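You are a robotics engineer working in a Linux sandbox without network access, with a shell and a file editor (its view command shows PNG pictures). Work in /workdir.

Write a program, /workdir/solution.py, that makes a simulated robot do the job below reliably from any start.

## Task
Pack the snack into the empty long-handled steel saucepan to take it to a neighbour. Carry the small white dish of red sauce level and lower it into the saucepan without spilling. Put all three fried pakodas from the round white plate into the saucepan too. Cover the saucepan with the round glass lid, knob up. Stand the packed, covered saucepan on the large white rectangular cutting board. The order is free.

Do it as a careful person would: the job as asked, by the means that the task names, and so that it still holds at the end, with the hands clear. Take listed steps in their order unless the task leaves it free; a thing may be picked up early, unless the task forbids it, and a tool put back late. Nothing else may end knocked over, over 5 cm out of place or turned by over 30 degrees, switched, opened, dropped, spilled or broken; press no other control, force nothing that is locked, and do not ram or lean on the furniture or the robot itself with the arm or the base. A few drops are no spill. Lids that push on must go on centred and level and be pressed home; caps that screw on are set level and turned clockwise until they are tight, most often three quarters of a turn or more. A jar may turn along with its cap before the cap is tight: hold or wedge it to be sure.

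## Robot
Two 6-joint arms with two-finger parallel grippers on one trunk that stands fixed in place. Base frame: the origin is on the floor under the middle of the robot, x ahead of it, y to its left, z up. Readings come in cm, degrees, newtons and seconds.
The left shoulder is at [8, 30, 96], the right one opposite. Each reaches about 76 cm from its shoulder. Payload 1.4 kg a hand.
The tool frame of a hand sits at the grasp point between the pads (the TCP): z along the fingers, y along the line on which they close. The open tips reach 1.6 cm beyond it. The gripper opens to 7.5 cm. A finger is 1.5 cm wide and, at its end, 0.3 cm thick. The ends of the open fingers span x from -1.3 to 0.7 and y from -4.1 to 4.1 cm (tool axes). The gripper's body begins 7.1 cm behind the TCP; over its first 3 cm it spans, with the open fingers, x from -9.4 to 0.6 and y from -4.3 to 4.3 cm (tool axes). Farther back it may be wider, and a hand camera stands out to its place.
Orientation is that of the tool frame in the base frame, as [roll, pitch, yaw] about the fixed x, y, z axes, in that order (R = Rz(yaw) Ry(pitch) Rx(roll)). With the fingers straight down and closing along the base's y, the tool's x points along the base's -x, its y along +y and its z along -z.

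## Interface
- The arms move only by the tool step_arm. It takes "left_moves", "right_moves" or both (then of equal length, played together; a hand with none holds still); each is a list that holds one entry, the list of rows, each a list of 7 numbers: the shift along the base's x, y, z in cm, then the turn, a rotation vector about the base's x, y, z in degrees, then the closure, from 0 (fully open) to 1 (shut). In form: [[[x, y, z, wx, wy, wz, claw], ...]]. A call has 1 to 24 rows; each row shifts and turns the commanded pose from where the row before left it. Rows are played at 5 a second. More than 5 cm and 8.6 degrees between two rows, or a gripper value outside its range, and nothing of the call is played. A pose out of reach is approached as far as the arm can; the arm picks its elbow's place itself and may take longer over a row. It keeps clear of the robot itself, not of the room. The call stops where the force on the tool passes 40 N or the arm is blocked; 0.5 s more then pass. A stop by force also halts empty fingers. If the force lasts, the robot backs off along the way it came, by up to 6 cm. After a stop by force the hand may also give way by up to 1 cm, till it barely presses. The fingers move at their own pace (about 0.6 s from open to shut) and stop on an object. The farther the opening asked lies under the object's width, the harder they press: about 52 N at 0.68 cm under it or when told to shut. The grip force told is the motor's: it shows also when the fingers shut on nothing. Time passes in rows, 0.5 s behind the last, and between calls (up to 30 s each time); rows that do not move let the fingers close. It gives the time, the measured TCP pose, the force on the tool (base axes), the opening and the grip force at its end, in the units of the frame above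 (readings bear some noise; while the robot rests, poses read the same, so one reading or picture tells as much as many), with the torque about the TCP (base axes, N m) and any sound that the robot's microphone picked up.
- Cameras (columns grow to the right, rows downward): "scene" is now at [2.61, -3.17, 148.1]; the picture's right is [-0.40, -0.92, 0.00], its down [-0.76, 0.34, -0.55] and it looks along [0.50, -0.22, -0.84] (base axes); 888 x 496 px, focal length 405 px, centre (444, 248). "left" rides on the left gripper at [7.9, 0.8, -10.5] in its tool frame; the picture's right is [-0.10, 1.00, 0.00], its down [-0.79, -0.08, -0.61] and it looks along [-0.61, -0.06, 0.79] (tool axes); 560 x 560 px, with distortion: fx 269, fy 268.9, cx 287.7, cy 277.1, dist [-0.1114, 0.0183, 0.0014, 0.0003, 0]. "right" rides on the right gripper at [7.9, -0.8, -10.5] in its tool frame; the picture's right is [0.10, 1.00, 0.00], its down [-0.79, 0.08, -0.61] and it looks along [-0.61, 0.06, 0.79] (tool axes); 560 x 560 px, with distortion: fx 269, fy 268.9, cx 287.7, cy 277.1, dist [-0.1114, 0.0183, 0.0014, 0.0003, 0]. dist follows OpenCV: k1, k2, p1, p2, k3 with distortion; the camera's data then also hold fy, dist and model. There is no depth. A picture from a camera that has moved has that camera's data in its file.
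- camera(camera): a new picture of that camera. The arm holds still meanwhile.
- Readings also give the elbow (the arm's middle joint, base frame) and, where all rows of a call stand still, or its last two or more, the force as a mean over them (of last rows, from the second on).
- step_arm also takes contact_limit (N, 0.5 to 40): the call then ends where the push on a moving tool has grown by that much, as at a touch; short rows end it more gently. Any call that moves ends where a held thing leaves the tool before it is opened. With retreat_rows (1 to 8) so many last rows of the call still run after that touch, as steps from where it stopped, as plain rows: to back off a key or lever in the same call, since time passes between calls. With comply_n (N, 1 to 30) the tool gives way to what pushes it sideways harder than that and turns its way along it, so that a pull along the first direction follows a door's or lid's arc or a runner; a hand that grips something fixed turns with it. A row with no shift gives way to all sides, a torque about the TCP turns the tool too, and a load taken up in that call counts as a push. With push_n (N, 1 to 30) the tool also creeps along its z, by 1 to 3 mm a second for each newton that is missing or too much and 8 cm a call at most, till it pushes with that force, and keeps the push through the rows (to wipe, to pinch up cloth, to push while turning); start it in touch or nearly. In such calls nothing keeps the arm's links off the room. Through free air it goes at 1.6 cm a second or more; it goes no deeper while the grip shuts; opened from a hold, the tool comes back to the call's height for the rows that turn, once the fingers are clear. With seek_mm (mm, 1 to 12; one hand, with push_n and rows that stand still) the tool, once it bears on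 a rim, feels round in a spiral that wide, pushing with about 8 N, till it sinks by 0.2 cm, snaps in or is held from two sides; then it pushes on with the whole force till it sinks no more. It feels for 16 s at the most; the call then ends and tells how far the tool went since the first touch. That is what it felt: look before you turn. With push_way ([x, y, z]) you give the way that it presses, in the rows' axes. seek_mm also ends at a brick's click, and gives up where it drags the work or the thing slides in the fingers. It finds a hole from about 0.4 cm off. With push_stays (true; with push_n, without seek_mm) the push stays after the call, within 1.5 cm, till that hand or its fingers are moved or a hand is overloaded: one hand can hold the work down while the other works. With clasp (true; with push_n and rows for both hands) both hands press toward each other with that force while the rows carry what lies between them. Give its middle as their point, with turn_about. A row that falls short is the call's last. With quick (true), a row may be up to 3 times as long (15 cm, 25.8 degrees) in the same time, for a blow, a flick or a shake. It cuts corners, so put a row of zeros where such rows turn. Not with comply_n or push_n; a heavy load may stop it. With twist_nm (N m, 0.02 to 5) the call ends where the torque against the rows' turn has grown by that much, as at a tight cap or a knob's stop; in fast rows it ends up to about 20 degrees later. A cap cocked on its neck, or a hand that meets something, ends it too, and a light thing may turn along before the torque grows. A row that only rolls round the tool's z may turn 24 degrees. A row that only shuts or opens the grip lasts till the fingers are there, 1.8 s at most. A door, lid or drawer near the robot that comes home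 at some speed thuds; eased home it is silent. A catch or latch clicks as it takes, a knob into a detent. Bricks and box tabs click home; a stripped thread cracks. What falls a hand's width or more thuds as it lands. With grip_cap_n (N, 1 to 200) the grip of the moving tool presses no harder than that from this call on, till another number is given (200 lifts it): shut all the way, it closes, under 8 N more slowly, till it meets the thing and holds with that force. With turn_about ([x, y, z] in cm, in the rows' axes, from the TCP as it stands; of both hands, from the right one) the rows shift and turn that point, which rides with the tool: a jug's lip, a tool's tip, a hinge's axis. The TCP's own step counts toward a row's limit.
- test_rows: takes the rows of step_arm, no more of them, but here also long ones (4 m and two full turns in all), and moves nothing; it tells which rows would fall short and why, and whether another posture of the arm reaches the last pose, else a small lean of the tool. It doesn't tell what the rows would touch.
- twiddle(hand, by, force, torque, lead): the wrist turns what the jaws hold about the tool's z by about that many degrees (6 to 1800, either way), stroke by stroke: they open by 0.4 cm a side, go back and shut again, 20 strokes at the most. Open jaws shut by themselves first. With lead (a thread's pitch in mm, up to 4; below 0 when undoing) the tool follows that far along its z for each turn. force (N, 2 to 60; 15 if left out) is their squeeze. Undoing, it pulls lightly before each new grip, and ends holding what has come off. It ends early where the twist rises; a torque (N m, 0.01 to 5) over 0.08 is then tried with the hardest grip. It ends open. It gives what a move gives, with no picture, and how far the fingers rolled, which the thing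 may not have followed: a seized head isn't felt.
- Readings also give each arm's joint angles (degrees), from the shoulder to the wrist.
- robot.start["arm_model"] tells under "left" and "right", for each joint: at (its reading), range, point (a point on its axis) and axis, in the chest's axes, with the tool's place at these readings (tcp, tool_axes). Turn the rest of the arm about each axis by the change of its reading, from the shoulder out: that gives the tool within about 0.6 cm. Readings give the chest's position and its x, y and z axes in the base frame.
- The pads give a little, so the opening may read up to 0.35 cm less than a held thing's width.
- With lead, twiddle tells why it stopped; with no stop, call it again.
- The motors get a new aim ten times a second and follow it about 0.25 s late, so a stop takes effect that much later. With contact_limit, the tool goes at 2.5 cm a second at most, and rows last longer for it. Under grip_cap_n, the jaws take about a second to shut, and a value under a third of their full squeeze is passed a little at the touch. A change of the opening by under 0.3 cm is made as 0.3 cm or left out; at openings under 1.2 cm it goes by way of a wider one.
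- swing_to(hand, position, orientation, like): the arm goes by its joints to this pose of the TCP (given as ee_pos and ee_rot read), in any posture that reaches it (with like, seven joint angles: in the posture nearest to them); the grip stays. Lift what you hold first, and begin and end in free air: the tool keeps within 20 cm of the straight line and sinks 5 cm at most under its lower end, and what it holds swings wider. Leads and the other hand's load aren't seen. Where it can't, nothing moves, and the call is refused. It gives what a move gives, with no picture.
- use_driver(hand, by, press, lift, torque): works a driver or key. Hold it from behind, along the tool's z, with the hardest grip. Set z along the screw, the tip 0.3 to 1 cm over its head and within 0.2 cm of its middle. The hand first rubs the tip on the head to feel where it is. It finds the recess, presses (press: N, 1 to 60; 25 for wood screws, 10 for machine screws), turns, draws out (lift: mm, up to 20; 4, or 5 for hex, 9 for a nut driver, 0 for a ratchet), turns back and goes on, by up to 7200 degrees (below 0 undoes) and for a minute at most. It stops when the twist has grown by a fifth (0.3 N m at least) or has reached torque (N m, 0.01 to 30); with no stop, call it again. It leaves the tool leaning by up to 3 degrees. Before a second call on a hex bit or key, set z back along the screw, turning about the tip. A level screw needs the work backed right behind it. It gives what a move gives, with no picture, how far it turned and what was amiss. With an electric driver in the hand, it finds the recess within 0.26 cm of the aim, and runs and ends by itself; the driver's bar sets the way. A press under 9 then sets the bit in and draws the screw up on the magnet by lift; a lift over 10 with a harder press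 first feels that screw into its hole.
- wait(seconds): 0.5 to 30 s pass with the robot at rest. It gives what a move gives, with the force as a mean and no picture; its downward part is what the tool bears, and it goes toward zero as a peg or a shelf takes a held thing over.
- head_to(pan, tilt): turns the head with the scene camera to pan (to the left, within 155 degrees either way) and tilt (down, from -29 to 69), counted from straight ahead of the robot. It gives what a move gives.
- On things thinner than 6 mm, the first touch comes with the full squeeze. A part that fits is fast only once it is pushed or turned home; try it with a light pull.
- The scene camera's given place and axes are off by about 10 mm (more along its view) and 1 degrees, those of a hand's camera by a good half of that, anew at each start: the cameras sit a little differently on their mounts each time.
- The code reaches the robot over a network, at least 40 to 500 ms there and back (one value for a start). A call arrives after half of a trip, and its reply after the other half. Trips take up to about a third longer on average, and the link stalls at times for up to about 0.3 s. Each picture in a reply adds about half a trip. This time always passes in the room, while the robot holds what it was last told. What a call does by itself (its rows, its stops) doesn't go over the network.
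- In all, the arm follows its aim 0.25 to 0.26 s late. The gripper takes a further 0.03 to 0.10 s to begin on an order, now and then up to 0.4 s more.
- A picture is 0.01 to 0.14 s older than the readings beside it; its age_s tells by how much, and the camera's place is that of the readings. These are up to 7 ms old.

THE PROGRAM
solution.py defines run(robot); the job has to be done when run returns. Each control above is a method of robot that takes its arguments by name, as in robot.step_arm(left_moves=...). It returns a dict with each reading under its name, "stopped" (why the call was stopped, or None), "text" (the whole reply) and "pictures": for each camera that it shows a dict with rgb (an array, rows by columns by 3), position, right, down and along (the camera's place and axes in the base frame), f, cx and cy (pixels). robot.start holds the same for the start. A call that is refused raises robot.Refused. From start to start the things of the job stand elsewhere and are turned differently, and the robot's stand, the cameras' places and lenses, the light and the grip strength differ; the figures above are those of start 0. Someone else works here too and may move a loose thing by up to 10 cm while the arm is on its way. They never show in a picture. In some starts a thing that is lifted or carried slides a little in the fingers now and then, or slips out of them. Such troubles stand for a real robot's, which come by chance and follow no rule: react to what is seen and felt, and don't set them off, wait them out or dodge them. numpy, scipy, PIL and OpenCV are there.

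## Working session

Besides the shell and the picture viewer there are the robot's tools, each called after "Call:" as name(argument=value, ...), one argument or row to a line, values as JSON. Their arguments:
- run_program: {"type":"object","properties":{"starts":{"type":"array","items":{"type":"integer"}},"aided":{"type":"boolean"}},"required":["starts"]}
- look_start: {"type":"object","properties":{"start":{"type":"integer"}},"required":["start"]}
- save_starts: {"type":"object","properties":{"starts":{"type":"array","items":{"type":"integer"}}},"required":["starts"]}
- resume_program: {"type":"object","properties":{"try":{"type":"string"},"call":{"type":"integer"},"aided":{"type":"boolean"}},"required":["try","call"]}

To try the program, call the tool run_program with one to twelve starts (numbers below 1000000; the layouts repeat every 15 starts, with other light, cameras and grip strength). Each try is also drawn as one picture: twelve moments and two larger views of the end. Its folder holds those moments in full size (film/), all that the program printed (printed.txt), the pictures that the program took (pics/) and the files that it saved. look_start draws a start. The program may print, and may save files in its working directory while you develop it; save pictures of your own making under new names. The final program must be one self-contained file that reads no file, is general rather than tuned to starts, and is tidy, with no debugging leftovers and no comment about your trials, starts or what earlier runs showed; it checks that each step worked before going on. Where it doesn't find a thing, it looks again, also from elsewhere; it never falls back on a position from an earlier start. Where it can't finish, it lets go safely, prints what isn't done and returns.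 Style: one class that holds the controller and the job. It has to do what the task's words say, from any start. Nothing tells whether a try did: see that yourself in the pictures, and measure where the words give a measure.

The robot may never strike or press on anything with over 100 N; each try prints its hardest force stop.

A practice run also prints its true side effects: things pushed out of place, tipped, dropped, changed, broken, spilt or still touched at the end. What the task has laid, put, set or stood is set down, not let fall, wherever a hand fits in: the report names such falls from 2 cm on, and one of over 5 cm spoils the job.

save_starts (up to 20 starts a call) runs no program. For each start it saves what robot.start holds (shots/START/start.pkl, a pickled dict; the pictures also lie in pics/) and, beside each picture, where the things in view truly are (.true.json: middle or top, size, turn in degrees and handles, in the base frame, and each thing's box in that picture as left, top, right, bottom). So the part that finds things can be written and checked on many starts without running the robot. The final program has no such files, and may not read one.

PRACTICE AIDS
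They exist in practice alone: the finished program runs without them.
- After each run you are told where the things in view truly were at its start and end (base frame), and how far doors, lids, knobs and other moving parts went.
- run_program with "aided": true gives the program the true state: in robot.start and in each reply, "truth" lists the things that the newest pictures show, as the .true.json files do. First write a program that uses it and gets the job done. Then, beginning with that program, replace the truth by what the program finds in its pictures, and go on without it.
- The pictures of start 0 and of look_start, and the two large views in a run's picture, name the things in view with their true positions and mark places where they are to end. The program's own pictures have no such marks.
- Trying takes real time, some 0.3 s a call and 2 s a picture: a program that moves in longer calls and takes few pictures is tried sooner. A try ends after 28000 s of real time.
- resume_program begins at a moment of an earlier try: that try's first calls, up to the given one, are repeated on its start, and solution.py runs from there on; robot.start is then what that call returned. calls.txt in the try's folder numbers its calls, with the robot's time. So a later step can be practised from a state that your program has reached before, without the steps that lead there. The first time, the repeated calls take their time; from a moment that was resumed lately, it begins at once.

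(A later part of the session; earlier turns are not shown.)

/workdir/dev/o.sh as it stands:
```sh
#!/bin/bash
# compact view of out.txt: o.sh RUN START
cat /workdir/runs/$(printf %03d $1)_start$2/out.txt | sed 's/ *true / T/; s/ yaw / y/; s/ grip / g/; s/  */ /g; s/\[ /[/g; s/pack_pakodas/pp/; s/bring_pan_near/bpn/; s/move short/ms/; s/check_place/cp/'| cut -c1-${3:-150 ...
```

```bash
cd /workdir/dev; cat p4_look.py p5_job.py
```

```text
    # ------------------------------------------------------------------------ looking round

    def prepare(self):
        """Raise the hands, fit each hand camera's mount against the bright wall, and clear the view."""
        starts = {hand: self.pose(hand)[0] for hand in HANDS}
        self.move_both({hand: (at_height(start, self.counter + 16), leaning(self.radial(hand, start), 25 * DEG))
                        for hand, start in starts.items()})
        waiting = HANDS
        for azimuth, tilt in ((0, 105), (0, 120), (25, 110), (-15, 95)):
            self.move_both({hand: (np.array([40.0, SIDE[hand] * 32.0, self.counter + 32]),
                                   leaning(SIDE[hand] * azimuth * DEG, tilt * DEG)) for hand in waiting})
            waiting = [hand for hand in waiting if not self.calibrate_mount(hand)]
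            if not waiting:
                break
        for gap in (4.5, 2.5, 0.4):
            self.claw = dict.fromkeys(HANDS, 1 - gap / 7.5)
            self.play({hand: [np.zeros(6)] * 3 for hand in HANDS})
            for hand in HANDS:
                self.mount[hand].masks[self.gap(hand)] = gripper_outline(self.picture(hand))[0]
        self.claw = dict.fromkeys(HANDS, 0.0)
        self.move_both({hand: self.park_pose(hand) for hand in HANDS})

    def survey(self):
        """Find everything with the head camera, turning the head where something doesn't show."""
        missing = ["board", "plate", "pan", "dish", "lid"]
        for pan, tilt in ((-8, 52), (-20, 47), (10, 56), (-35, 55)):
            if (pan, tilt) != self.head:
                self.head, self.reading = (pan, tilt), self.robot.head_to(pan=pan, tilt=tilt)
            view = self.picture("scene")
            for name in list(missing):
                if self.shut_in(name) or self.sight_anywhere(view, name):
                    missing.remove(name)
                    if name == "pan" and not self.shut_in(name):
                        self.handle = self.handle_in([view])
                    if name == "plate":
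                        self.loose = self.see_pakodas(view, [], self.pakoda_level(self.rim("plate")), 9.0)
            if not missing:
                return view
        raise Setback("nowhere in view: " + ", ".join(missing))

    def sight_anywhere(self, view, name):
        """Look for a thing near its last place, then all over the counter, then on the saucepan."""
        if self.known(name) and self.sight(view, name) is not None:
            return True
        last = self.base[name]
        for self.base[name] in (0.0, self.base["pan"] + LID_ON_PAN)[:1 + (name == "lid")]:
            if self.sight(view, name, np.array([52.0, -10.0]), 60) is not None:
                return True
        self.base[name] = last
        return False

    def shut_in(self, name):
        """Whether the saucepan's wall or its lid hides a thing from the head."""
        if name == "dish":
            return self.known(name) and self.in_pan(self.rim(name))
        return name == "pan" and self.base["lid"] >= LID_ON_PAN

    def handle_in(self, views):
        return wrap(sum(handle_scores(view, self.rim("pan")) for view in views).argmax() * DEG)

    def look(self, hand, points, rots):
        """Take a picture from where the hand camera sees points best, with the tool turned much
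        like one of the given orientations."""
        mount, middle = self.mount[hand], points.mean(axis=0)
        which, untilt, swing, rise, distance = grid(np.arange(len(rots)), degrees(0, 30, 10), degrees(-20, 20, 20),
                                                    degrees(25, 85, 10), [15, 19, 23, 28, 34])
        rots = turn(untilt[:, None] * heading(bearing(rots[which, :, 2]) + np.pi / 2)) @ rots[which]
        axes = mount.axes @ np.swapaxes(rots, 1, 2)
        eyes = middle + distance[:, None] * (np.outer(np.sin(rise), UP)
                                             - np.cos(rise)[:, None] * heading(bearing(axes[:, 2]) + swing))
        positions = eyes - rots @ mount.position
        liking = (12 * self.in_view(mount.view, eyes, axes, points).mean(axis=1) - 0.06 * distance - 1.5 * untilt
                  + 2.5 * np.minimum(rise, 55 * DEG) - 0.3 * length(turn_between(self.pose(hand)[1], rots)))
        scores = self.rate(hand, [(positions, rots)], liking, self.body(hand, 7.5), self.obstacles(), 3.0, 1.0)
        if np.isinf(scores.max()):
            raise Setback(f"the {hand} hand has no place to look from")
        self.travel(hand, positions[scores.argmax()], rots[scores.argmax()])
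        return self.picture(hand)

    def look_at(self, hand, name, rot=None, roll=0.0):
        """Find a thing with a hand camera, from other sides too if need be; gives the picture."""
        for swing in degrees(0, 50, 25) * [0, 1, -0.5]:
            middle = self.place_of(name)
            facing = leaning(self.radial(hand, middle) + swing, 40 * DEG, roll) if rot is None or swing else rot
            view = self.look(hand, middle + circle(3.0 if name == "pakoda" else RIMS[name][0] + 1.5, 16), facing[None])
            if self.sight_all(view, name) is not None:
                return view
        raise Setback(f"the {name} isn't where it was")

    def calibrate(self):
        """Learn the offsets of each arm's joints from views of the same things in unlike postures."""
        views = []
        for hand, name in (("left", "plate"), ("right", "lid")):
            for roll in (-60 * DEG, 60 * DEG):
                self.look_at(hand, name, roll=SIDE[hand] * roll)
            views.append(self.look_at(hand, "pan"))
            self.park(hand)
        self.handle = self.handle_in(views + [self.survey()])

    def look_into_pan(self, hand):
        """Find the saucepan and the pakodas in it."""
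        floor = at_height(self.rim("pan"), self.pan_floor + PAKODA_MIDDLE)
        points = np.vstack([floor + circle(6.0, 20), floor + circle(3.0, 8), self.rim("pan") + circle(9.5, 10)])
        view = self.look(hand, points, leaning(self.radial(hand, floor), 30 * DEG, degrees(-100, 100, 25)))
        if self.sight(view, "pan") is None or flat(self.rim("pan") - floor) > 2.5:
            raise Setback("the saucepan isn't where it was")
        self.packed = self.see_pakodas(view, self.packed, self.pakoda_level(self.rim("pan")), 6.8)
        return view

    def check_place(self, hand, name):
        """Where a thing is now, by the hand camera or else by the head; None if neither shows it.
        At the lid's knob the hand camera sits too low to tell."""
        at_knob = "lid" in (name, self.held and self.held.name)
        for camera in [hand] * (not at_knob) + ["scene"] * (name != "pakoda"):
            place = self.find(self.picture(camera), name)
            if place is not None:
                return place
        return None

    # ------------------------------------------------------------------------ taking and setting down

    def grasps(self, hand, name):
        """The best grasp of each kind that a hand has of a thing."""
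        middle = self.place_of(name)
        radial, swings = self.radial(hand, middle), degrees(-50, 50, 10)
        kinds = len(swings)
        if name == "pakoda":
            tilt, roll, swing = grid(degrees(4, 34, 6), degrees(-100, 100, 20), swings)
            rots = leaning(radial + swing, tilt, roll)
            rise = fingertip_rise(hand_points(GRIPS[name].gap, self.mount[hand], 2.0), rots, 0.1)
            positions = middle - rots @ PAKODA_IN_HAND + np.outer(rise, UP)
            liking = -np.abs(tilt - 10 * DEG) - 2 * np.abs(rots[:, 2, 1]) - 2 * rise
        elif name == "lid":
            tilt, swing = grid(degrees(46, 64, 3), swings)
            rots = leaning(radial + swing, tilt)
            positions, liking = middle + KNOB_OVER_RIM * UP + 0 * rots[:, 0], -np.abs(tilt - 50 * DEG)
        else:
            tilts, liked = (degrees(23, 56, 3), 26 * DEG) if name == "dish" else (degrees(45, 65, 5), 50 * DEG)
            side, tilt, swing = grid([1, -1], tilts, swings)
            positions, rots = pinch_pose(name, middle, radial + swing, side, tilt)
            liking, kinds = -3 * np.abs(tilt - liked), kinds if name == "dish" else 1
        grip = GRIPS[name]
        scores = self.rate(hand, [(positions + grip.height * UP, rots), (positions, rots)], liking - 0.4 * np.abs(swing),
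                           hand_points(grip.gap, self.mount[hand], 1.2), self.obstacles("knob" if name == "lid" else name),
                           0.9 if name == "pakoda" else 1.8).reshape(-1, kinds)
        best = (scores.argmax(axis=1) + kinds * np.arange(len(scores)))[np.isfinite(scores.max(axis=1))]
        if not len(best):
            raise Setback(f"the {hand} hand can't get at the {name}")
        return SimpleNamespace(middle=middle, positions=positions[best], rots=rots[best], scores=scores.ravel()[best])

    def plan_carry(self, hand, name, spots, liking, support, entry=None, grasps=None):
        """The best way to take a thing and set it down level at one of the spots, or None.

        The liking is given for each spot, or for each spot and each of the turns in TURNS.
        """
        grasps = grasps or (self.held.grasp if self.held else self.grasps(hand, name))
        shapes = np.array([thing_points(name, self.handle + angle) for angle in TURNS])
        room = clearance(spots[:, None, None] + shapes, self.obstacles("counter", "floors", *support, *self.parts(name)))
        liking = np.where(room > 0.1, liking - 2 * np.maximum(GRIPS[name].room - room, 0) ** 2 - 0.1 * np.abs(TURNS), -np.inf)
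        spot, angle = np.nonzero(np.isfinite(liking))
        grasp, pair = grid(np.arange(len(grasps.scores)), np.arange(len(spot)))
        spot, angle = spot[pair], angle[pair]
        if not len(spot):
            return None
        positions, rots = carried(grasps.positions[grasp], grasps.rots[grasp], grasps.middle, spots[spot], TURNS[angle])
        keys, tight = [positions + HOVER * UP, positions], name == "dish" and "pan" in support
        if entry is not None:
            keys.insert(0, positions + entry - spots[spot])
        scores = self.rate(hand, [(key, rots) for key in keys], grasps.scores[grasp] + liking[spot, angle],
                           hand_points(GRIPS[name].parting, self.mount[hand], 0.8 if tight else 2.0),
                           self.obstacles(*self.parts(name)), 0.9 if tight else 1.8)
        best = scores.argmax()
        if np.isinf(scores[best]):
            return None
        return SimpleNamespace(score=scores[best], middle=grasps.middle, position=grasps.positions[grasp[best]],
                               rot=grasps.rots[grasp[best]], spot=spots[spot[best]], turn=TURNS[angle[best]],
                               keys=[(key[best], rots[best]) for key in keys])

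    def take(self, hand, name, planner):
        """Look at a thing, grasp it as the planner says and lift it."""
        grip = GRIPS[name]
        self.park(*set(HANDS) - {hand})
        self.claw[hand] = 1 - grip.gap / 7.5
        for attempt in range(4):
            was = self.place_of(name)
            self.look_at(hand, name, needed(planner(), name).rot)
            plan = needed(planner(), name)
            above = plan.position + grip.height * UP, plan.rot
            self.travel(hand, *above)
            self.move(hand, *above, within=0.45)
            place = self.check_place(hand, name)
            if place is None and attempt and flat(plan.middle - was) < 1:
                place = plan.middle
            if place is not None and flat(place - plan.middle) < 1.5:
                break
        else:
            raise Setback(f"the {name} doesn't stay where it is")
        position = plan.position + place - plan.middle
        self.way_out[hand] = [above]
        if self.move(hand, position, plan.rot, pace=0.9, within=0.25) > 0.9:
            raise Setback(f"the hand met something on its way to the {name}")
        height, aim = self.pose(hand)[0][2], self.read_pose(hand)
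        self.set_gap(hand, 0, grip.force)
        if not grip.widths[0] < self.gap(hand) < grip.widths[1]:
            self.set_gap(hand, grip.gap)
            raise Setback(f"the fingers missed the {name}")
        position, self.way_out[hand] = at_height(position, height), ()
        middle = (place - position) @ plan.rot
        self.held = SimpleNamespace(
            hand=hand, name=name, width=self.gap(hand), aim=aim, middle=middle,
            points=middle + thing_points(name, self.handle) @ plan.rot,
            grasp=SimpleNamespace(middle=place, positions=position[None], rots=plan.rot[None], scores=np.zeros(1)))
        self.move(hand, position + HOVER * UP, plan.rot, pace=0.8, within=0.8)

    def set_down(self, planner, target=None):
        """Carry what is held to where the planner says, lower it, let go and rise."""
        hand, name = self.held.hand, self.held.name
        steady = False
        for _ in range(4):
            plan = needed(planner(), name)
            self.travel(hand, *plan.keys[0])
            self.move(hand, *plan.keys[0], pace=1.0, within=0.4)
            was = self.rim(target or name)
            place = self.check_place(hand, target) if target else was
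            if place is None and steady:
                place = was
            if place is None:
                self.travel(hand, *self.over_start())
                if self.sight(self.picture("scene"), target) is None:
                    raise Setback(f"the {target} isn't where it was")
                steady = flat(self.rim(target) - was) < 1
            elif flat(place - was) < 1.5:
                break
        else:
            raise Setback(f"the {target} doesn't stay where it is")
        keys = [(position + place - was, rot) for position, rot in plan.keys]
        for count, key in enumerate(keys[1:]):
            self.way_out[hand] = keys[count::-1]
            short = self.move(hand, *key, pace=1.0) if name == "pakoda" or key is not keys[-1] else self.land(*key)
            if short > 1.2:
                raise Setback(f"the {name} met something on its way down")
        self.let_go()
        self.withdraw(hand)

    def over_start(self):
        """The pose in which the loaded hand was just after lifting."""
        return self.held.grasp.positions[0] + HOVER * UP, self.held.grasp.rots[0]

    def land(self, position, rot):
        """Lower what is held to a pose and hand its weight over to what lies below, so that the
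        soft arm neither presses nor springs back on letting go. Gives how far it stays above."""
        hand = self.held.hand
        self.play({hand: self.rows_through(hand, [(position, rot)], 0.7)})
        goal = self.as_read(hand, position, rot)
        for _ in range(3):
            before = self.read_pose(hand)[0][2]
            eased = at_height(goal[0], before - 0.3), goal[1]
            self.play({hand: straight_rows(self.held.aim, eased, 0.8) + [np.zeros(6)]})
            if before - self.read_pose(hand)[0][2] < 0.4:
                return self.pose(hand)[0][2] - position[2]
            if self.pose(hand)[0][2] < position[2] - 2:
                break
        raise Setback(f"nothing bears the {self.held.name}")

    def let_go(self):
        hand, name = self.held.hand, self.held.name
        self.note_release()
        self.set_gap(hand, self.gap(hand) + GRIPS[name].parting)

    def resting(self, name, places, base):
        """Where a thing's rim is when it stands at places on a support of this height."""
        places = np.atleast_2d(places)
        return np.c_[places[:, :2], np.full(len(places), self.counter + base + RIMS[name][1])]

    # ------------------------------------------------------------------------ the job

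    def bring_pan_near(self):
        """Unless it stands so already, stand the saucepan where the left hand can work deep inside it."""
        def liking(spots, handles):
            away = np.abs(wrap(handles - self.radial("left", spots)[:, None] + 65 * DEG))
            return (-0.5 * np.maximum(self.distance("left", spots) - PACKING_DISTANCE, 0)[:, None] ** 2
                    - 8 * np.maximum(away - 55 * DEG, 0) ** 2)

        def planner():
            pan = self.rim("pan")
            nearest = min(pan[0], self.rim("lid")[0] - 0.5, self.rim("plate")[0] - 1.5)
            spots = np.stack(grid(nearest + np.arange(0, 9, 1.5), np.arange(-15, 25, 1.0)), 1)
            spots = self.resting("pan", spots, 0)
            spots = spots[np.abs(self.distance("left", spots) - PACKING_DISTANCE) < 4]
            merit = liking(spots, self.handle + TURNS) - 0.03 * flat(spots - pan)[:, None]
            return self.plan_carry("right", "pan", spots, merit, ())

        if liking(self.rim("pan")[None], np.array([self.handle])).item() < -2.5:
            self.take("right", "pan", planner)
            self.set_down(planner)

    def plan_insertion(self, grasps=None):
        """The best way to stand the dish in the saucepan, to one side as the left arm sees it."""
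        pan = self.rim("pan")
        radial = self.radial("left", pan)
        angle, radius = grid(degrees(-175, 180, 10), [2.7, 3.1])
        spots = self.resting("dish", pan + radius[:, None] * heading(radial + angle), self.base["pan"] + PAN_FLOOR)
        liking = -2 * np.abs(np.abs(angle) - 85 * DEG) * (len(self.packed) < 3) + 0.6 * (radius - 3)
        entry = pan + (RIMS["dish"][1] + 1.2) * UP - 1.5 * heading(radial)
        return self.plan_carry("left", "dish", spots, liking[:, None], ("pan",), entry, grasps)

    def dish_spot(self):
        """Where in the saucepan the dish stands or is going to stand."""
        if self.in_pan(self.rim("dish")):
            return self.rim("dish")
        side, tilt = grid([1, -1], degrees(23, 29, 3))
        positions, rots = pinch_pose("dish", np.zeros(3), np.full(len(side), self.radial("left", self.rim("pan"))), side, tilt)
        grasps = SimpleNamespace(middle=np.zeros(3), positions=positions, rots=rots, scores=np.zeros(len(side)))
        return needed(self.plan_insertion(grasps), "dish").spot

    def plan_slot(self):
        """The best way to lay a pakoda in the saucepan. The side away from the dish's spot is
        filled from as near to the left shoulder as the hand gets."""
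        pan = self.rim("pan")
        radial = self.radial("left", pan)
        angle, radius = grid(degrees(-135, 135, 7.5), [3.8, 4.5, 5.2])
        slots = self.pakoda_level(pan) + radius[:, None] * heading(radial + angle)
        room = np.min([flat(slots - self.dish_spot()) - 2.5] + [flat(slots - place) for place in self.packed], axis=0)
        room -= 2 * PAKODA_RADIUS
        slot, swing, tilt, roll = grid(np.flatnonzero(room > -0.8), degrees(-80, 80, 20), degrees(4, 36, 8),
                                       degrees(-120, 120, 15))
        if not len(slot):
            return None
        rots = leaning(radial + swing, tilt, roll)
        body = hand_points((self.held.width if self.held else 3.4) + GRIPS["pakoda"].parting, self.mount["left"], 0.8)
        fall = np.maximum(fingertip_rise(body, rots, 0.2), 0.2)
        positions = slots[slot] + np.outer(fall, UP) - rots @ PAKODA_IN_HAND
        entry = pan + (PAKODA_MIDDLE + 2.0) * UP - 1.5 * heading(radial) - rots @ PAKODA_IN_HAND
        liking = 2 * np.abs(angle[slot]) - 3 * np.maximum(0.6 - room[slot], 0) ** 2 + 0.4 * radius[slot] - fall
        keys = [entry, positions + HOVER * UP, positions]
        obstacles = self.obstacles("pakoda", "packed") + [upright(place, 0.6, place[2] + 0.4) for place in self.packed]
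        scores = self.rate("left", [(key, rots) for key in keys], liking, body, obstacles, 0.9)
        best = scores.argmax()
        if np.isinf(scores[best]):
            return None
        return SimpleNamespace(score=scores[best], spot=slots[slot[best]], turn=0.0, keys=[(key[best], rots[best]) for key in keys])

    def pack_pakodas(self):
        def planner():
            grasps = self.grasps("left", "pakoda")
            best = (grasps.scores - 0.8 * length(turn_between(grasps.rots, slot.keys[0][1]))).argmax()
            return SimpleNamespace(middle=grasps.middle, position=grasps.positions[best], rot=grasps.rots[best])

        self.bring_pan_near()
        self.park("right")
        for _ in range(5):
            self.look_into_pan("left")
            if len(self.packed) >= 3 and not self.loose:
                return
            if not self.loose:
                raise Setback("a pakoda is missing")
            self.loose.sort(key=lambda place: self.distance("left", place))
            slot = needed(self.plan_slot(), "pakoda")
            self.take("left", "pakoda", planner)
            self.set_down(self.plan_slot, "pan")
        raise Setback("the pakodas aren't all in the saucepan")

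    def pack_dish(self):
        """Lower the dish into the saucepan. Where the hand can't take it steeply enough for that,
        the dish first goes onto the empty plate, which is nearer."""
        def to_plate():
            spots = self.resting("dish", self.rim("plate"), PLATE_FLOOR)
            return self.plan_carry("left", "dish", spots, np.zeros((1, 1)), ("plate",))

        if not self.in_pan(self.rim("dish")):
            self.bring_pan_near()
            direct = self.plan_insertion()
            if (direct is None or direct.score < -2.5) and flat(self.rim("dish") - self.rim("plate")) > 4:
                self.take("left", "dish", to_plate)
                self.set_down(to_plate, "plate")
            self.take("left", "dish", self.plan_insertion)
            self.set_down(self.plan_insertion, "pan")
        view = self.look_into_pan("left")
        if self.sight(view, "dish", within=4) is None or not self.in_pan(self.rim("dish")):
            raise Setback("the dish doesn't show in the saucepan")

    def stand_on_board(self):
        def planner():
            deep, wide = self.board_axes()
            back, aside = grid(np.arange(-4.2, 0.1, 0.7), np.arange(-9, 9.1, 1.5))
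            spots = self.resting("pan", self.rim("board") + np.outer(back, deep) + np.outer(aside, wide), RIMS["board"][1])
            liking = (-0.6 * np.maximum(10.5 - self.on_board(spots), 0) ** 2
                      - 0.25 * np.maximum(self.distance("right", spots) - 60, 0) ** 2)
            handles = self.handle + TURNS
            under_hand = np.maximum(np.abs(wrap(handles - self.radial("right", spots)[:, None])) - 140 * DEG, 0)
            overhang = np.maximum(4.5 - self.on_board(spots[:, None] + RIMS["pan"][0] * heading(handles)), 0)
            return self.plan_carry("right", "pan", spots, liking[:, None] - 4 * under_hand - 0.3 * overhang ** 2, ("board",))

        if self.on_board(self.rim("pan")) < 8:
            self.take("right", "pan", planner)
            self.set_down(planner, "board")
        self.look_at("right", "pan")
        if self.on_board(self.rim("pan")) < 8:
            raise Setback("the saucepan doesn't stand on the board")

    def cover(self):
        def planner():
            spots = self.resting("lid", self.rim("pan"), self.base["pan"] + LID_ON_PAN)
            entry = spots[0] + 5 * UP - 1.5 * heading(self.radial("right", spots[0]))
            return self.plan_carry("right", "lid", spots, np.zeros((1, 1)), ("pan", "handle"), entry)

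        self.take("right", "lid", planner)
        self.set_down(planner, "pan")
        self.look_at("right", "lid")
        if flat(self.rim("lid") - self.rim("pan")) > 1.2:
            raise Setback("the lid doesn't sit in the middle")

    def put_back(self):
        """Set down what is held where it was taken."""
        if self.held:
            keys = [self.over_start(), (self.held.grasp.positions[0], self.held.grasp.rots[0])]
            self.set_down(lambda: SimpleNamespace(keys=keys))

    def recover(self):
        """Put back what is held, clear the view and look at everything anew."""
        self.put_back()
        self.park(*HANDS)
        self.survey()

    def do_job(self):
        steps = [self.survey, self.calibrate, self.pack_pakodas, self.pack_dish, self.stand_on_board, self.cover]
        self.prepare()
        setbacks = 0
        while steps and setbacks < 5:
            try:
                if setbacks:
                    self.recover()
                while steps:
                    steps[0]()
                    steps.pop(0)
            except Setback as setback:
                print("Setback:", setback)
                setbacks += 1
        self.put_back()
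        self.park(*HANDS)
```

```bash
cd /workdir/dev; cat devtail.py e8.py e10.py; cat off.py; cat sheet.py
```

```text
import pickle,builtins,traceback,time,copy,zlib
np.set_printoptions(precision=2,suppress=True,linewidth=200)
_out=open('out.txt','w')
def print(*a): builtins.print(*a,file=_out,flush=True)
NAMES={'pan':'saucepan','dish':'dip dish','plate':'side plate','lid':'saucepan lid','board':'plastic board','pakoda':'pakoda'}
class Spy:
    def __init__(s,robot):
        s.robot=robot;s.start=robot.start;s.Refused=robot.Refused;s.log=[];s.moves=[];s.wall=[];s.last=robot.start;s.tag='';s.truth={};s.calls=0;s.owner=None;s.note(robot.start)
    def note(s,r):
        fresh={}
        for t in r.get('truth') or []: fresh.setdefault(t['name'],[]).append(t)
        s.truth.update(fresh);s.fresh=fresh
    def __getattr__(s,name):
        def call(**kw):
            t0=time.time();r=getattr(s.robot,name)(**kw);s.calls+=1;s.note(r);s.wall.append((name,time.time()-t0,r.get('time_s')))
            if name=='camera':
                c=kw['camera'];o=s.owner
                tag='/'.join(f.name for f in traceback.extract_stack()[:-1] if hasattr(SnackPacker,f.name) and f.name not in('picture','do_job','look'))
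                tag='/'.join(dict.fromkeys(tag.split('/')))
                s.log.append(dict(tag=tag,call=s.calls,cam=c,pic=r['pictures'][c],read={k:v for k,v in s.last.items() if k not in('pictures','truth')},truth=r.get('truth'),state=o.state.copy(),cov=o.cov.copy(),base=dict(o.base),
                    extra=copy.deepcopy({k:v for k,v in vars(o).items() if k not in('robot','spy','arm','mount','reading','state','cov','base')})))
                print(f'  pic {len(s.log)-1} [{s.calls} {s.last["time_s"]}s] {c} {tag}')
            elif 'time_s' in r:
                s.last=r;s.moves.append(dict(call=s.calls,name=name,kw=kw,read={k:v for k,v in r.items() if k!='pictures'}))
                for l in r['text'].split('\n'):
                    if 'reach' in l or 'sound' in l or 'hear' in l: print('   !',s.calls,l)
                if r['stopped']: print('   STOP',s.calls,r['stopped'])
            return r
        return call
class Dev(SnackPacker):
    def __init__(s,robot):
        s.spy=Spy(robot);s.spy.owner=s;SnackPacker.__init__(s,s.spy)
    def say(s,h,t=''):
        r=s.reading;print(f'[{s.spy.calls} {r["time_s"]}s]',t,h,s.pose(h)[0],'gap',r[h+'_finger_gap'],'grip',r[h+'_grasp_force'],'F',r.get(h+'_mean force',r[h+'_contact_force']))
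    def true(s,n,near=None):
        T=s.spy.truth.get(NAMES[n])
        if not T: return None
        t=min(T,key=lambda t:flat(np.array(t['centre'])-(near if near is not None else 0)));c=np.array(t['centre'])
        if n=='pan': c=c-8.3*heading(t['yaw']*DEG)
        return c,t
    def tell(s,n,est=None,t0=''):
        x=s.true(n,est)
        if x is None: print('     ',t0,n,'est',est);return
        c,t=x;print('     ',t0,n,'true',c,'yaw',t['yaw'],'tilt',t['tilt'],t['foot_top_z'],'' if NAMES[n] in s.spy.fresh else '(old)','' if est is None else f'err {(est-c)[:2]}')
    def sight(s,view,name,*a,**k):
        r=SnackPacker.sight(s,view,name,*a,**k)
        if r is None: s.tell(name,s.rim(name),'NOT SEEN')
        else: s.tell(name,r,'seen')
        return r
    def see_pakodas(s,view,known,middle,radius):
        r=SnackPacker.see_pakodas(s,view,known,middle,radius)
        print('      pakodas',len(r),*[f'{p} err {(p-s.true("pakoda",p)[0])[:2] if s.true("pakoda",p) else ""}' for p in r])
        return r
    def move(s,h,p,R,**k):
        r=SnackPacker.move(s,h,p,R,**k);s.say(h,f'move short {r:.2f} rot {length(turn_between(s.pose(h)[1],R))/DEG:.1f}')
        if s.held: s.tell(s.held.name,None if s.held.name!='pakoda' else s.pose(h)[0])
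        return r
    def set_gap(s,h,*a,**k):
        SnackPacker.set_gap(s,h,*a,**k);s.say(h,f'gap {a}')
    def take(s,h,n,*a,**k):
        print(f'== take {n} {h}');s.before_take(n);SnackPacker.take(s,h,n,*a,**k)
        if n in s.SNAP: s.picture(h)
    SNAP=()
    def before_take(s,n): pass
    def land(s,p,R):
        r=SnackPacker.land(s,p,R);s.say(s.held.hand,f'landed {r:.2f} {(s.pose(s.held.hand)[0]-p)}');s.tell(s.held.name);return r
    def let_go(s):
        n,h=s.held.name,s.held.hand;SnackPacker.let_go(s);s.tell(n,s.pose(h)[0] if n=='pakoda' else s.rim(n),'let go')
    def set_down(s,*a,**k):
        n=s.held.name;print(f'== set_down {n}',a[1:]);return SnackPacker.set_down(s,*a,**k)
    def save(s):
        for m in s.mount.values(): m.view=SimpleNamespace(**{k:v for k,v in vars(m.view).items() if k not in('fits','fit')})
        pickle.dump(dict(start=s.spy.start,log=s.spy.log,moves=s.spy.moves,wall=s.spy.wall,mount=s.mount,end={k:v for k,v in vars(s).items() if k not in('robot','spy')}),open('log.pkl','wb'))
def run(robot):
    b=Dev(robot);t=time.process_time()
    try: main(b)
    except Exception: print(traceback.format_exc());builtins.print('EXC')
    finally:
        print('END',b.reading['time_s'],'calls',b.spy.calls,'pics',len(b.spy.log),'cpu',time.process_time()-t);b.save()
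def main(b):
    b.do_job()
def truths(b,n='pakoda'): return copy.deepcopy(b.spy.truth.get(NAMES[n]))
def pak(b,rng,count):
    h='left';b.trials=[]
    for trial in range(count):
        try:
            if trial%3==0 or not b.loose or lost:
                mid=b.pakoda_level(b.rim('plate'));b.claw[h]=1-5.4/7.5
                view=b.look(h,mid+circle(9,16),leaning(b.radial(h,mid),30*DEG,degrees(-50,50,25)))
                b.sight(view,'plate');b.loose=b.see_pakodas(view,[],mid,8.5);lost=False
            if not b.loose: return
            k=rng.integers(len(b.loose));b.loose.insert(0,b.loose.pop(k));middle=b.loose[0]
            kind='A';force=float(rng.choice([2.5,5]))
            radial=b.radial(h,middle);body=hand_points(5.4,b.mount[h],1.2)
            if kind=='A':
                x=rng.uniform(-0.9,0.5);z=float(rng.choice([0.7,0.25]));tilt,roll,swing=grid(degrees(4,22,6),degrees(-100,100,20),degrees(-50,50,10));inh=np.array([x,0,z]);lik=-np.abs(tilt-6*DEG)
            else:
                tilt,roll,swing=grid(degrees(37,43,3),degrees(170,190,10),degrees(-100,100,10));inh=np.array([-1.2,0,-0.3]);lik=-np.abs(tilt-43*DEG)
            rots=leaning(radial+swing,tilt,roll);pos=middle-rots@inh
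            lik=lik-2*np.abs(rots[:,2,1])+0.5*rng.random(len(lik))
            sc=b.rate(h,[(pos+3.5*UP,rots),(pos,rots)],lik,body,b.obstacles('pakoda','floors','counter'),0.9)
            if np.isinf(sc.max()): print('no grasp',kind);continue
            pos,rot=pos[sc.argmax()],rots[sc.argmax()];b.claw[h]=1-5.4/7.5
            b.travel(h,pos+3.5*UP,rot);b.move(h,pos+3.5*UP,rot,within=0.45)
            rec=dict(kind=kind,force=force,inh=inh,rot=rot,p0=len(b.spy.log));place=b.check_place(h,'pakoda')
            if place is None or flat(place-middle)>1.5: lost=True;continue
            pos=pos+place-middle;b.way_out[h]=[(pos+3.5*UP,rot)]
            rec['short']=b.move(h,pos,rot,pace=0.9,within=0.25);rec['pos']=pos;rec['place']=place;rec['at']=b.pose(h);b.picture(h);rec['t0']=truths(b)
            b.set_gap(h,0,force);rec['gap']=b.gap(h);rec['closed']=b.pose(h);b.picture(h);rec['t1']=truths(b);b.trials.append(rec)
            print('TRIAL',trial,kind,force,inh,'gap',b.gap(h))
            rec['res']='miss'
            if b.gap(h)>1.9:
                b.way_out[h]=();rec['res']='lift'
                st=b.play({h:b.rows_through(h,[(pos+2.3*UP,rot)],0.8)})
                if not st and b.gap(h)>1.9:
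                    rec['res']='carry';spots=b.rim('plate')+rng.uniform(0,5.2,60)[:,None]*heading(rng.uniform(0,7,60))
                    ok=[s for s in spots if all(flat(s-o)>4.6 for o in b.loose[1:])];spot=at_height(ok[0],middle[2]) if ok else middle
                    r2=leaning(b.radial(h,spot),22*DEG,rng.uniform(-70,70)*DEG);p2=spot-r2@inh+(0.6 if kind=='A' else 1.2)*UP
                    st=b.play({h:b.rows_through(h,[(pos+4*UP+[-2,0,0],rot),(p2+5*UP+[-6,0,0],r2),(p2+2.5*UP,r2)],2.5)})
                    rec['gap2']=b.gap(h);rec['up']=b.pose(h);rec['t2']=truths(b)
                    if not st and b.gap(h)>1.9:
                        rec['res']='ok';b.play({h:b.rows_through(h,[(p2,r2)],1.0)});b.loose[0]=spot;b.way_out[h]=[(p2+3.5*UP,r2)]
            print('RESULT',trial,kind,force,inh,rec['res']);lost=rec['res']!='ok'
            b.set_gap(h,max(b.gap(h)+0.8,4));b.withdraw(h)
        except Setback as s: print('Setback',s);lost=True;b.set_gap(h,5.4)
def lids(b,rng):
    h='right';b.trials=[]
    for off,wig in ((1.3,0),(0.9,0),(1.3,1),(0.6,0),(1.7,1),(0,0)):
        try:
            d=off*heading(rng.uniform(0,7))
            def planner():
                spots=b.resting('lid',b.rim('pan')+d,b.base['pan']+LID_ON_PAN)
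                g=b.held.grasp if b.held else b.grasps(h,'lid')
                return b.plan_carry(h,'lid',spots,np.zeros((1,1)),('pan','handle'),spots[0]+4*UP,g)
            b.take(h,'lid',planner);plan=planner();b.travel(h,*plan.keys[0]);b.move(h,*plan.keys[1],pace=1.0)
            b.picture(h);b.tell('pan',b.rim('pan'));b.tell('lid');b.way_out[h]=plan.keys[1::-1]
            b.land(*plan.keys[2])
            if wig:
                ring=np.vstack([np.zeros(3),circle(1.3,12),circle(1.3,12)[:1],np.zeros(3)])
                rows=[np.r_[0,0,-0.5,0,0,0]]+[np.r_[s,0,0,0] for s in np.diff(ring,axis=0)]+[np.zeros(6)]
                b.play({h:rows});b.say(h,'wiggled');b.tell('lid');b.tell('pan')
            b.let_go();b.withdraw(h);print('LID',off,wig,d);b.tell('pan')
            b.look_at(h,'lid');b.park(h);b.sight(b.picture('scene'),'lid')
        except Setback as s:
            print('Setback',s);b.put_back()
def pans(b,rng):
    h='right'
    for k in range(3):
        try:
            home=b.rim('pan').copy()
            def planner(): return b.plan_carry(h,'pan',b.resting('pan',home,0),np.zeros((1,1)),())
            b.take(h,'pan',planner);p,R=b.pose(h);print('tilt',np.arccos(-R[2,2])/DEG)
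            for j in range(8):
                b.play({h:b.rows_through(h,[(p+[6,-8,4] if j%2==0 else p+[0,0,1],R)],1.3)});b.say(h,'carry')
                c,t=b.true('pan');tcp,tool=b.pose(h);print('   in hand',(c-tcp)@tool,'tilt',t['tilt'],'z',c[2],t['foot_top_z'])
            b.set_down(planner)
        except Setback as s:
            print('Setback',s);b.recover()
def main(b):
    key=tuple(b.spy.start['head pan, tilt']);x=b.spy.start['left_ee_pos'];print(key,x)
    rng=np.random.default_rng(int(abs(key[0]*1000+key[1]*10+x[0]*7777)))
    b.prepare();b.survey();b.calibrate()
    near=lambda k:abs(key[0]-k[0])+abs(key[1]-k[1])<0.7
    if near((-23.8,56.6)): pans(b,rng);b.park('right');pak(b,rng,6)
    elif near((-8.8,55.4)) or near((-14.6,42.3)) or near((-11.9,52.8)): lids(b,rng)
    else: pak(b,rng,15)
import view as V,glob,os,sys,pickle
_src=''.join(open(f'/workdir/dev/{f}').read() for f in sorted(os.listdir('/workdir/dev')) if f[0]=='p' and f[1].isdigit() and f.endswith('.py'))
exec(_src)
np.set_printoptions(precision=2,suppress=True,linewidth=200)
class Fake:
    def camera(s,camera): return {'pictures':{camera:s.pic}}
def at(D,i):
    r=Fake();r.start=D['start'];b=SnackPacker(r);b.mount=D['mount'];e=D['log'][i]
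    b.reading=e['read'];n=len(e['state']);b.state[:n]=e['state'];b.cov[:n,:n]=e['cov'];b.base.update(e['base']);r.pic=e['pic']
    for k,v in e.get('extra',{}).items(): setattr(b,k,v)
    return b,b.picture(e['cam'])
def truth(D,i,n): return [t for t in D['log'][i]['truth'] or [] if t['name']==n]
def draw(v,curves,S=1,im=None):
    im=cv2.resize(v.rgb,None,fx=S,fy=S,interpolation=cv2.INTER_CUBIC) if im is None else im
    for c,col in zip(curves,[(0,255,0),(255,0,255),(0,255,255),(255,255,0)]*9):
        for p in c: cv2.circle(im,tuple(int(x) for x in np.clip((p+.5)*S,-999,9999)),1,col,-1)
    return im if v.camera=='scene' else np.ascontiguousarray(im[::-1,::-1])
def rect(c,s,z):
    P=np.array([[-1,-1],[1,-1],[1,1],[-1,1],[-1,-1]])*np.array(s)/2+c
    return np.vstack([np.c_[np.linspace(a,b,40)[3:-3],np.full(34,z)] for a,b in zip(P,P[1:])])
def true_pose(b,v,T,spans=(25,20,12,8,5,3,3)):
    h=v.camera;c=np.array(T['dip dish'][:2]+[89.95])
    B=rect(T['plastic board'][:2],[26,38],88.1);B[68:,2]=87.1
    shapes=[circle(9.96,144)+(T['side plate'][:2]+[88.9]),B,c+silhouette('dish',v.position-c)]
    x=np.zeros(6)
    def px(x,s): return to_pixels(v,(s-v.position-x[:3])@(v.axes@turn(x[3:]).T).T)
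    for span in spans:
        obs=[]
        for s in shapes:
            p=px(x,s);n,o,cl,_=find_edges(v,p,span);obs.append((p+n*o[:,None],n,cl))
        f=least_squares(lambda x:np.r_[np.concatenate([(((px(x,s)-t)*n).sum(1))[cl] for s,(t,n,cl) in zip(shapes,obs)]),x/[1,1,1,.05,.05,.05]],x,loss='cauchy',f_scale=span/5);x=f.x
    m=b.mount[h];axes=v.axes@turn(x[3:]).T;tool=axes.T@m.axes;tcp=v.position+x[:3]-tool@m.position
    return tcp,tool,np.median(np.abs(f.fun)),[px(x,s) for s in shapes]
"""sheet.py cols crop(x0,y0,x1,y1 or -) scale RUN:START:idx ...  -> pics/v.png (uses pics/ of the run)"""
import sys,glob,cv2,numpy as np
cols=int(sys.argv[1]);crop=None if sys.argv[2]=='-' else eval(sys.argv[2]);sc=float(sys.argv[3]);ims=[]
for a in sys.argv[4:]:
    r,s,idx=a.split(':');fs=sorted(glob.glob(f'/workdir/runs/{int(r):03d}_start{s}/pics/*.png'));fs=[f for f in fs if not f.split('/')[-1].startswith('000')]
    for i in idx.split(','):
        im=cv2.imread(fs[int(i)])
        if crop and im.shape[0]==im.shape[1]: im=im[crop[1]:crop[3],crop[0]:crop[2]]
        im=cv2.resize(im,None,fx=sc,fy=sc,interpolation=cv2.INTER_AREA if sc<1 else cv2.INTER_CUBIC)
        cv2.putText(im,f'{s}:{i}',(3,14),0,0.5,(0,255,0),1);ims.append(im)
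h=max(i.shape[0] for i in ims);w=max(i.shape[1] for i in ims)
out=np.zeros((h*-(-len(ims)//cols),w*cols,3),np.uint8)
for k,i in enumerate(ims): out[k//cols*h:k//cols*h+i.shape[0],k%cols*w:k%cols*w+i.shape[1]]=i
cv2.imwrite('/workdir/pics/v.png',out)
```

```bash
cd /workdir/dev; ./o.sh 13 5 140 | awk '/== take lid/{f=1} f' | head -150
```

```text
== take lid right
 pic 16 [33 64.8s] right take/look_at
 seen lid T[43.8 -36.3 89.9] y-167.0 tilt 0 [87.0, 92.8] err [0.57 -0.47]
[35 68.7s] ms 0.09 rot 0.3 right [44.36 -36.85 94.88] gap 6.95 g0.1 F [1.9, 0.9, 1.7]
 pic 17 [36 68.7s] scene take/cp
 seen lid T[43.8 -36.3 89.9] y-167.0 tilt 0 [87.0, 92.8] err [0.6 -0.51]
[37 71.6s] ms 0.13 rot 0.4 right [44.33 -36.88 92.06] gap 6.95 g0.0 F [0.4, 0.0, 2.7]
[38 73.4s] gap (0, 60) right [44.32 -36.84 92. ] gap 3.96 g52.5 F [-0.55, 0.81, 2.44]
[40 77.3s] ms 0.58 rot 1.6 right [44.14 -36.71 93.85] gap 3.96 g52.5 F [0.0, 0.3, -4.3]
 lid T[43.6 -36.1 91.7] y-167.0 tilt 1 [88.4, 94.9] 
[45 88.4s] ms 0.06 rot 0.3 right [48.55 -4.83 102.92] gap 3.96 g53.9 F [0.1, -0.3, -5.2]
 lid T[48.1 -4.4 100.5] y-152.0 tilt 1 [97.4, 103.5] 
 pic 18 [46 88.4s] right 
 pan T[47. -5. 91.9] y0.0 tilt 0 [87.0, 96.7] err [0.32 -0.11]
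 lid T[48.1 -4.4 100.5] y-152.0 tilt 1 [97.5, 103.5] 
[48 93.0s] landed 0.78 [0.09 -0.07 0.78] right [48.67 -4.86 101.44] gap 3.96 g52.9 F [-2.5, -2.0, -0.3]
 lid T[48.1 -4.3 99.1] y-152.0 tilt 1 [96.0, 102.3] 
[49 94.6s] gap (6.76,) right [48.64 -4.9 101.42] gap 6.77 g0.0 F [-2.87, -3.31, -1.17]
 let go lid T[47.9 -4.4 98.9] y-152.0 tilt 6 [95.0, 102.8] err [0.83 -0.39]
LID 1.3 0 [1.26 0.32 0. ]
 pan T[47. -5. 91.9] y0.0 tilt 0 [87.0, 96.7] 
 pic 19 [52 100.2s] right look_at
 seen lid T[47.9 -4.4 98.9] y-152.0 tilt 6 [95.0, 102.8] err [-0.28 -0.93]
 pic 20 [54 105.9s] scene 
 seen lid T[47.9 -4.4 98.9] y-152.0 tilt 6 [95.0, 102.8] err [-0.42 -0.73]
== take lid right
 pic 21 [56 111.5s] right take/look_at
 seen lid T[47.9 -4.4 98.9] y-152.0 tilt 6 [95.0, 102.8] err [-0.31 -0.63]
[58 116.1s] ms 0.31 rot 0.5 right [47.45 -5.07 103.14] gap 7.06 g0.1 F [2.4, 0.1, 2.4]
 pic 22 [59 116.1s] scene take/cp
 seen lid T[47.9 -4.4 98.9] y-152.0 tilt 6 [95.0, 102.8] err [-0.42 -0.69]
[60 119.0s] ms 0.11 rot 0.1 right [47.51 -5.07 100.53] gap 7.06 g0.1 F [0.0, 0.6, 2.7]
[61 120.6s] gap (0, 60) right [47.72 -5.02 100.8 ] gap 4.03 g53.1 F [-0.48, -0.22, 1.54]
[64 126.0s] ms 0.76 rot 1.6 right [47.32 -5.14 102.09] gap 4.03 g53.2 F [1.1, 0.5, -5.2]
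 lid T[47.4 -4.5 99.9] y-152.0 tilt 3 [96.5, 103.3] 
[66 130.6s] ms 0.29 rot 0.7 right [48.01 -5.63 103.03] gap 4.03 g52.7 F [0.3, 0.8, -1.1]
 lid T[48.1 -4.9 101. ] y-152.0 tilt 5 [97.2, 104.8] 
 pic 23 [67 130.6s] right 
 pan T[47. -5. 91.9] y0.0 tilt 0 [87.0, 96.7] err [0.43 -0.07]
 lid T[48.1 -4.9 101. ] y-152.0 tilt 5 [97.2, 104.8] 
[69 135.1s] landed 0.56 [0. 0.21 0.56] right [48.21 -5.32 101.09] gap 4.03 g53.2 F [-3.4, -1.7, -0.4]
 lid T[48.4 -4.6 99.1] y-151.0 tilt 5 [95.4, 102.9] 
[70 136.8s] gap (6.83,) right [48.1 -5.35 100.94] gap 6.82 g0.0 F [-3.29, -1.94, -0.56]
 let go lid T[48.2 -4.6 98.9] y-151.0 tilt 7 [94.7, 103.1] err [0.05 -0.7 ]
LID 0.9 0 [0.77 -0.46 0. ]
 pan T[47. -5. 91.9] y0.0 tilt 0 [87.0, 96.7] 
 pic 24 [73 141.9s] right look_at
 seen lid T[48.2 -4.6 98.9] y-151.0 tilt 7 [94.7, 103.1] err [-0.65 -0.62]
 pic 25 [75 147.3s] scene 
 seen lid T[48.2 -4.6 98.9] y-151.0 tilt 7 [94.7, 103.1] err [-0.69 -0.55]
== take lid right
 pic 26 [77 152.8s] right take/look_at
 seen lid T[48.2 -4.6 98.9] y-151.0 tilt 7 [94.7, 103.1] err [-0.66 -0.46]
[79 157.3s] ms 0.31 rot 0.3 right [47.44 -5.15 103.08] gap 6.82 g0.0 F [-0.9, -1.0, 1.3]
 pic 27 [80 157.3s] scene take/cp
 seen lid T[48.2 -4.6 98.9] y-151.0 tilt 7 [94.7, 103.1] err [-0.68 -0.52]
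[81 160.1s] ms 0.22 rot 0.3 right [47.55 -5.12 100.59] gap 6.82 g0.1 F [0.5, 0.2, 2.1]
[82 161.7s] gap (0, 60) right [47.77 -5.19 100.82] gap 4.03 g52.8 F [-0.37, -0.61, 1.71]
[86 168.8s] ms 0.41 rot 0.6 right [47.73 -4.94 103.18] gap 4.03 g52.5 F [2.6, 1.3, -2.3]
 lid T[48. -4.2 101. ] y-150.0 tilt 6 [97.0, 105.0] 
[89 174.2s] ms 0.16 rot 0.3 right [48.64 -5.88 102.84] gap 4.03 g53.0 F [-2.5, -0.2, -1.4]
 lid T[48.8 -5. 100.8] y-150.0 tilt 6 [96.8, 104.8] 
 pic 28 [90 174.2s] right 
 pan T[47. -5. 91.9] y0.0 tilt 0 [87.0, 96.7] err [0.49 -0.12]
 lid T[48.8 -5. 100.8] y-150.0 tilt 6 [96.8, 104.7] 
[92 178.8s] landed 0.70 [0.12 0.19 0.7 ] right [48.75 -5.54 101.29] gap 4.03 g52.3 F [-1.7, -1.2, -0.2]
 lid T[49.1 -4.8 99.4] y-150.0 tilt 7 [95.2, 103.5] 
[93 182.9s] wiggled right [49.34 -5.27 101.15] gap 4.03 g53.1 F [5.1, 1.7, 2.6]
 lid T[49.6 -4.6 99.2] y-150.0 tilt 4 [95.5, 102.9] 
 pan T[46.83 -5.62 91.9 ] y5.0 tilt 0 [87.0, 96.7] 
[94 184.5s] gap (6.83,) right [49.13 -5.47 100.77] gap 6.82 g0.1 F [3.42, 0.91, 1.14]
 let go lid T[49.1 -4.8 99.1] y-149.0 tilt 14 [93.8, 104.4] err [0.37 -0.41]
LID 1.3 1 [1.15 -0.61 0. ]
 pan T[46.83 -5.62 91.9 ] y5.0 tilt 0 [87.0, 96.7] 
 pic 29 [97 189.8s] right look_at
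 NOT SEEN lid T[49.1 -4.8 99.1] y-149.0 tilt 14 [93.8, 104.4] err [0.37 -0.41]
 pic 30 [99 193.8s] right look_at
 NOT SEEN lid T[49.1 -4.8 99.1] y-149.0 tilt 14 [93.8, 104.4] err [0.37 -0.41]
 pic 31 [101 198.1s] right look_at
 seen lid T[49.1 -4.8 99.1] y-149.0 tilt 14 [93.8, 104.4] err [-1.53 -1.01]
 pic 32 [103 204.9s] scene 
 seen lid T[49.1 -4.8 99.1] y-149.0 tilt 14 [93.8, 104.4] err [-1.67 -0.97]
== take lid right
 pic 33 [105 210.4s] right take/look_at
 seen lid T[49.1 -4.8 99.1] y-149.0 tilt 14 [93.8, 104.4] err [-1.64 -0.85]
[107 216.0s] ms 0.12 rot 0.2 right [47.51 -5.68 103.39] gap 6.82 g0.1 F [0.0, -1.1, 0.9]
 pic 34 [108 216.0s] scene take/cp
 seen lid T[49.1 -4.8 99.1] y-149.0 tilt 14 [93.8, 104.4] err [-1.67 -0.98]
[110 220.1s] ms 0.15 rot 0.4 right [47.49 -5.8 100.46] gap 6.82 g0.2 F [0.9, -0.5, 1.3]
[111 221.8s] gap (0, 60) right [47.68 -5.81 100.69] gap 3.91 g53.6 F [-0.49, -0.2, 2.06]
[115 228.8s] ms 0.20 rot 0.6 right [47.37 -5.64 102.63] gap 3.91 g52.7 F [0.9, 0.7, -4.5]
 lid T[48.7 -4.3 100.7] y-148.0 tilt 12 [96.0, 105.5] 
[117 232.7s] ms 0.28 rot 0.2 right [46.9 -5.66 102.94] gap 3.91 g53.2 F [2.2, 1.2, -1.1]
 lid T[48.2 -4.4 101.1] y-148.0 tilt 12 [96.3, 105.9] 
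 pic 35 [118 232.7s] right 
 pan T[46.83 -5.62 91.9 ] y5.0 tilt 0 [87.0, 96.7] err [0.67 0.51]
 lid T[48.2 -4.4 101.1] y-148.0 tilt 12 [96.3, 105.9] 
[120 237.5s] landed 0.42 [-0.06 -0.12 0.42] right [47.03 -5.66 100.88] gap 3.91 g53.2 F [-3.7, -3.4, 0.0]
 lid T[48.4 -4.4 99.2] y-149.0 tilt 12 [94.5, 103.9] 
[121 239.2s] gap (6.71,) right [47.05 -5.67 100.9 ] gap 6.71 g0.0 F [-0.9, -0.61, 1.48]
 let go lid T[48.4 -4.5 99. ] y-149.0 tilt 11 [94.2, 103.9] err [-1.37 -1.13]
LID 0.6 0 [-0.42 -0.43 0. ]
 pan T[46.83 -5.62 91.9 ] y5.0 tilt 0 [87.0, 96.7] 
 pic 36 [124 244.4s] right look_at
 seen lid T[48.4 -4.5 99. ] y-149.0 tilt 11 [94.2, 103.9] err [-0.96 -1.39]
 pic 37 [126 250.4s] scene 
 seen lid T[48.4 -4.5 99. ] y-149.0 tilt 11 [94.2, 103.9] err [-1. -1.27]
== take lid right
 pic 38 [128 256.1s] right take/look_at
 seen lid T[48.4 -4.5 99. ] y-149.0 tilt 11 [94.2, 103.9] err [-0.98 -1.13]
[130 261.8s] ms 0.23 rot 0.4 right [47.59 -5.66 103.41] gap 7.0 g0.0 F [-0.4, -1.9, -0.3]
 pic 39 [131 261.8s] scene take/cp
 seen lid T[48.4 -4.5 99. ] y-149.0 tilt 11 [94.2, 103.9] err [-1.01 -1.28]
[133 266.3s] ms 0.23 rot 0.6 right [47.55 -5.66 100.41] gap 7.0 g0.3 F [-0.4, -1.3, 2.0]
[134 267.9s] gap (0, 60) right [47.73 -5.41 100.85] gap 4.0 g53.1 F [0.7, 0.19, 2.54]
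[138 275.2s] ms 0.43 rot 0.9 right [47.23 -5.78 102.31] gap 4.0 g53.6 F [-0.3, -1.4, -3.9]
 lid T[47.8 -4.9 100.2] y-149.0 tilt 8 [96.0, 104.5] 
[140 279.3s] ms 0.23 rot 0.4 right [47.26 -6.8 102.7 ] gap 4.0 g53.1 F [-2.4, -1.1, -5.2]
 lid T[47.8 -5.8 100.7] y-149.0 tilt 9 [96.3, 105.1] 
 pic 40 [141 279.3s] right 
 pan T[46.83 -5.62 91.9 ] y5.0 tilt 0 [87.0, 96.7] err [0.64 0.53]
 lid T[47.8 -5.8 100.7] y-149.0 tilt 9 [96.3, 105.1] 
[144 285.3s] landed 0.74 [-0.23 0.26 0.74] right [47.25 -6.52 101.15] gap 4.0 g53.4 F [-0.6, 1.0, 2.7]
 lid T[47.7 -5.4 99.3] y-148.0 tilt 9 [94.9, 103.7] 
[145 289.4s] wiggled right [47.84 -6.22 100.84] gap 4.0 g53.1 F [3.9, 1.5, 1.7]
 lid T[48.5 -5.3 99. ] y-148.0 tilt 10 [94.5, 103.6] 
 pan T[46.75 -6.48 91.9 ] y11.0 tilt 0 [87.0, 96.7] 
[146 291.0s] gap (6.8,) right [47.67 -6.42 100.42] gap 6.8 g0.2 F [2.46, 0.88, 1.33]
 let go lid T[48.4 -5.3 99. ] y-148.0 tilt 11 [94.2, 103.7] err [-0.48 -0.86]
LID 1.7 1 [0.01 -1.7 0. ]
 pan T[46.75 -6.48 91.9 ] y11.0 tilt 0 [87.0, 96.7] 
 pic 41 [149 296.3s] right look_at
 seen lid T[48.4 -5.3 99. ] y-148.0 tilt 11 [94.2, 103.7] err [-1.15 -1.25]
 pic 42 [151 301.9s] scene 
 seen lid T[48.4 -5.3 99. ] y-148.0 tilt 11 [94.2, 103.7] err [-1.09 -1.3 ]
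== take lid right
 pic 43 [153 307.4s] right take/look_at
 seen lid T[48.4 -5.3 99. ] y-148.0 tilt 11 [94.2, 103.7] err [-1.02 -1.23]
[155 312.4s] ms 0.33 rot 0.3 right [47.35 -6.55 102.92] gap 7.09 g0.0 F [1.7, 0.8, 1.9]
 pic 44 [156 312.4s] scene take/cp
 seen lid T[48.4 -5.3 99. ] y-148.0 tilt 11 [94.2, 103.7] err [-1.1 -1.33]
[158 316.6s] ms 0.10 rot 0.4 right [47.33 -6.53 100.27] gap 7.09 g0.4 F [-0.9, -0.4, 1.6]
[159 318.5s] gap (0, 60) right [47.59 -6.44 100.67] gap 4.0 g53.0 F [-0.75, -0.2, 1.67]
[163 325.5s] ms 0.29 rot 0.7 right [47.24 -6.66 102.29] gap 4.0 g52.8 F [0.7, 0.3, -5.2]
 lid T[48.1 -5.7 100.3] y-148.0 tilt 9 [96.1, 104.6] 
[166 331.2s] ms 0.13 rot 0.3 right [47.47 -5.07 102.7 ] gap 4.0 g52.6 F [0.6, -0.1, -1.0]
 lid T[48.4 -4.1 100.8] y-148.0 tilt 9 [96.4, 105.2] 
 pic 45 [167 331.2s] right 
 pan T[46.75 -6.48 91.9 ] y11.0 tilt 0 [87.0, 96.7] err [0.75 1.42]
 lid T[48.4 -4.1 100.8] y-148.0 tilt 9 [96.4, 105.2] 
```

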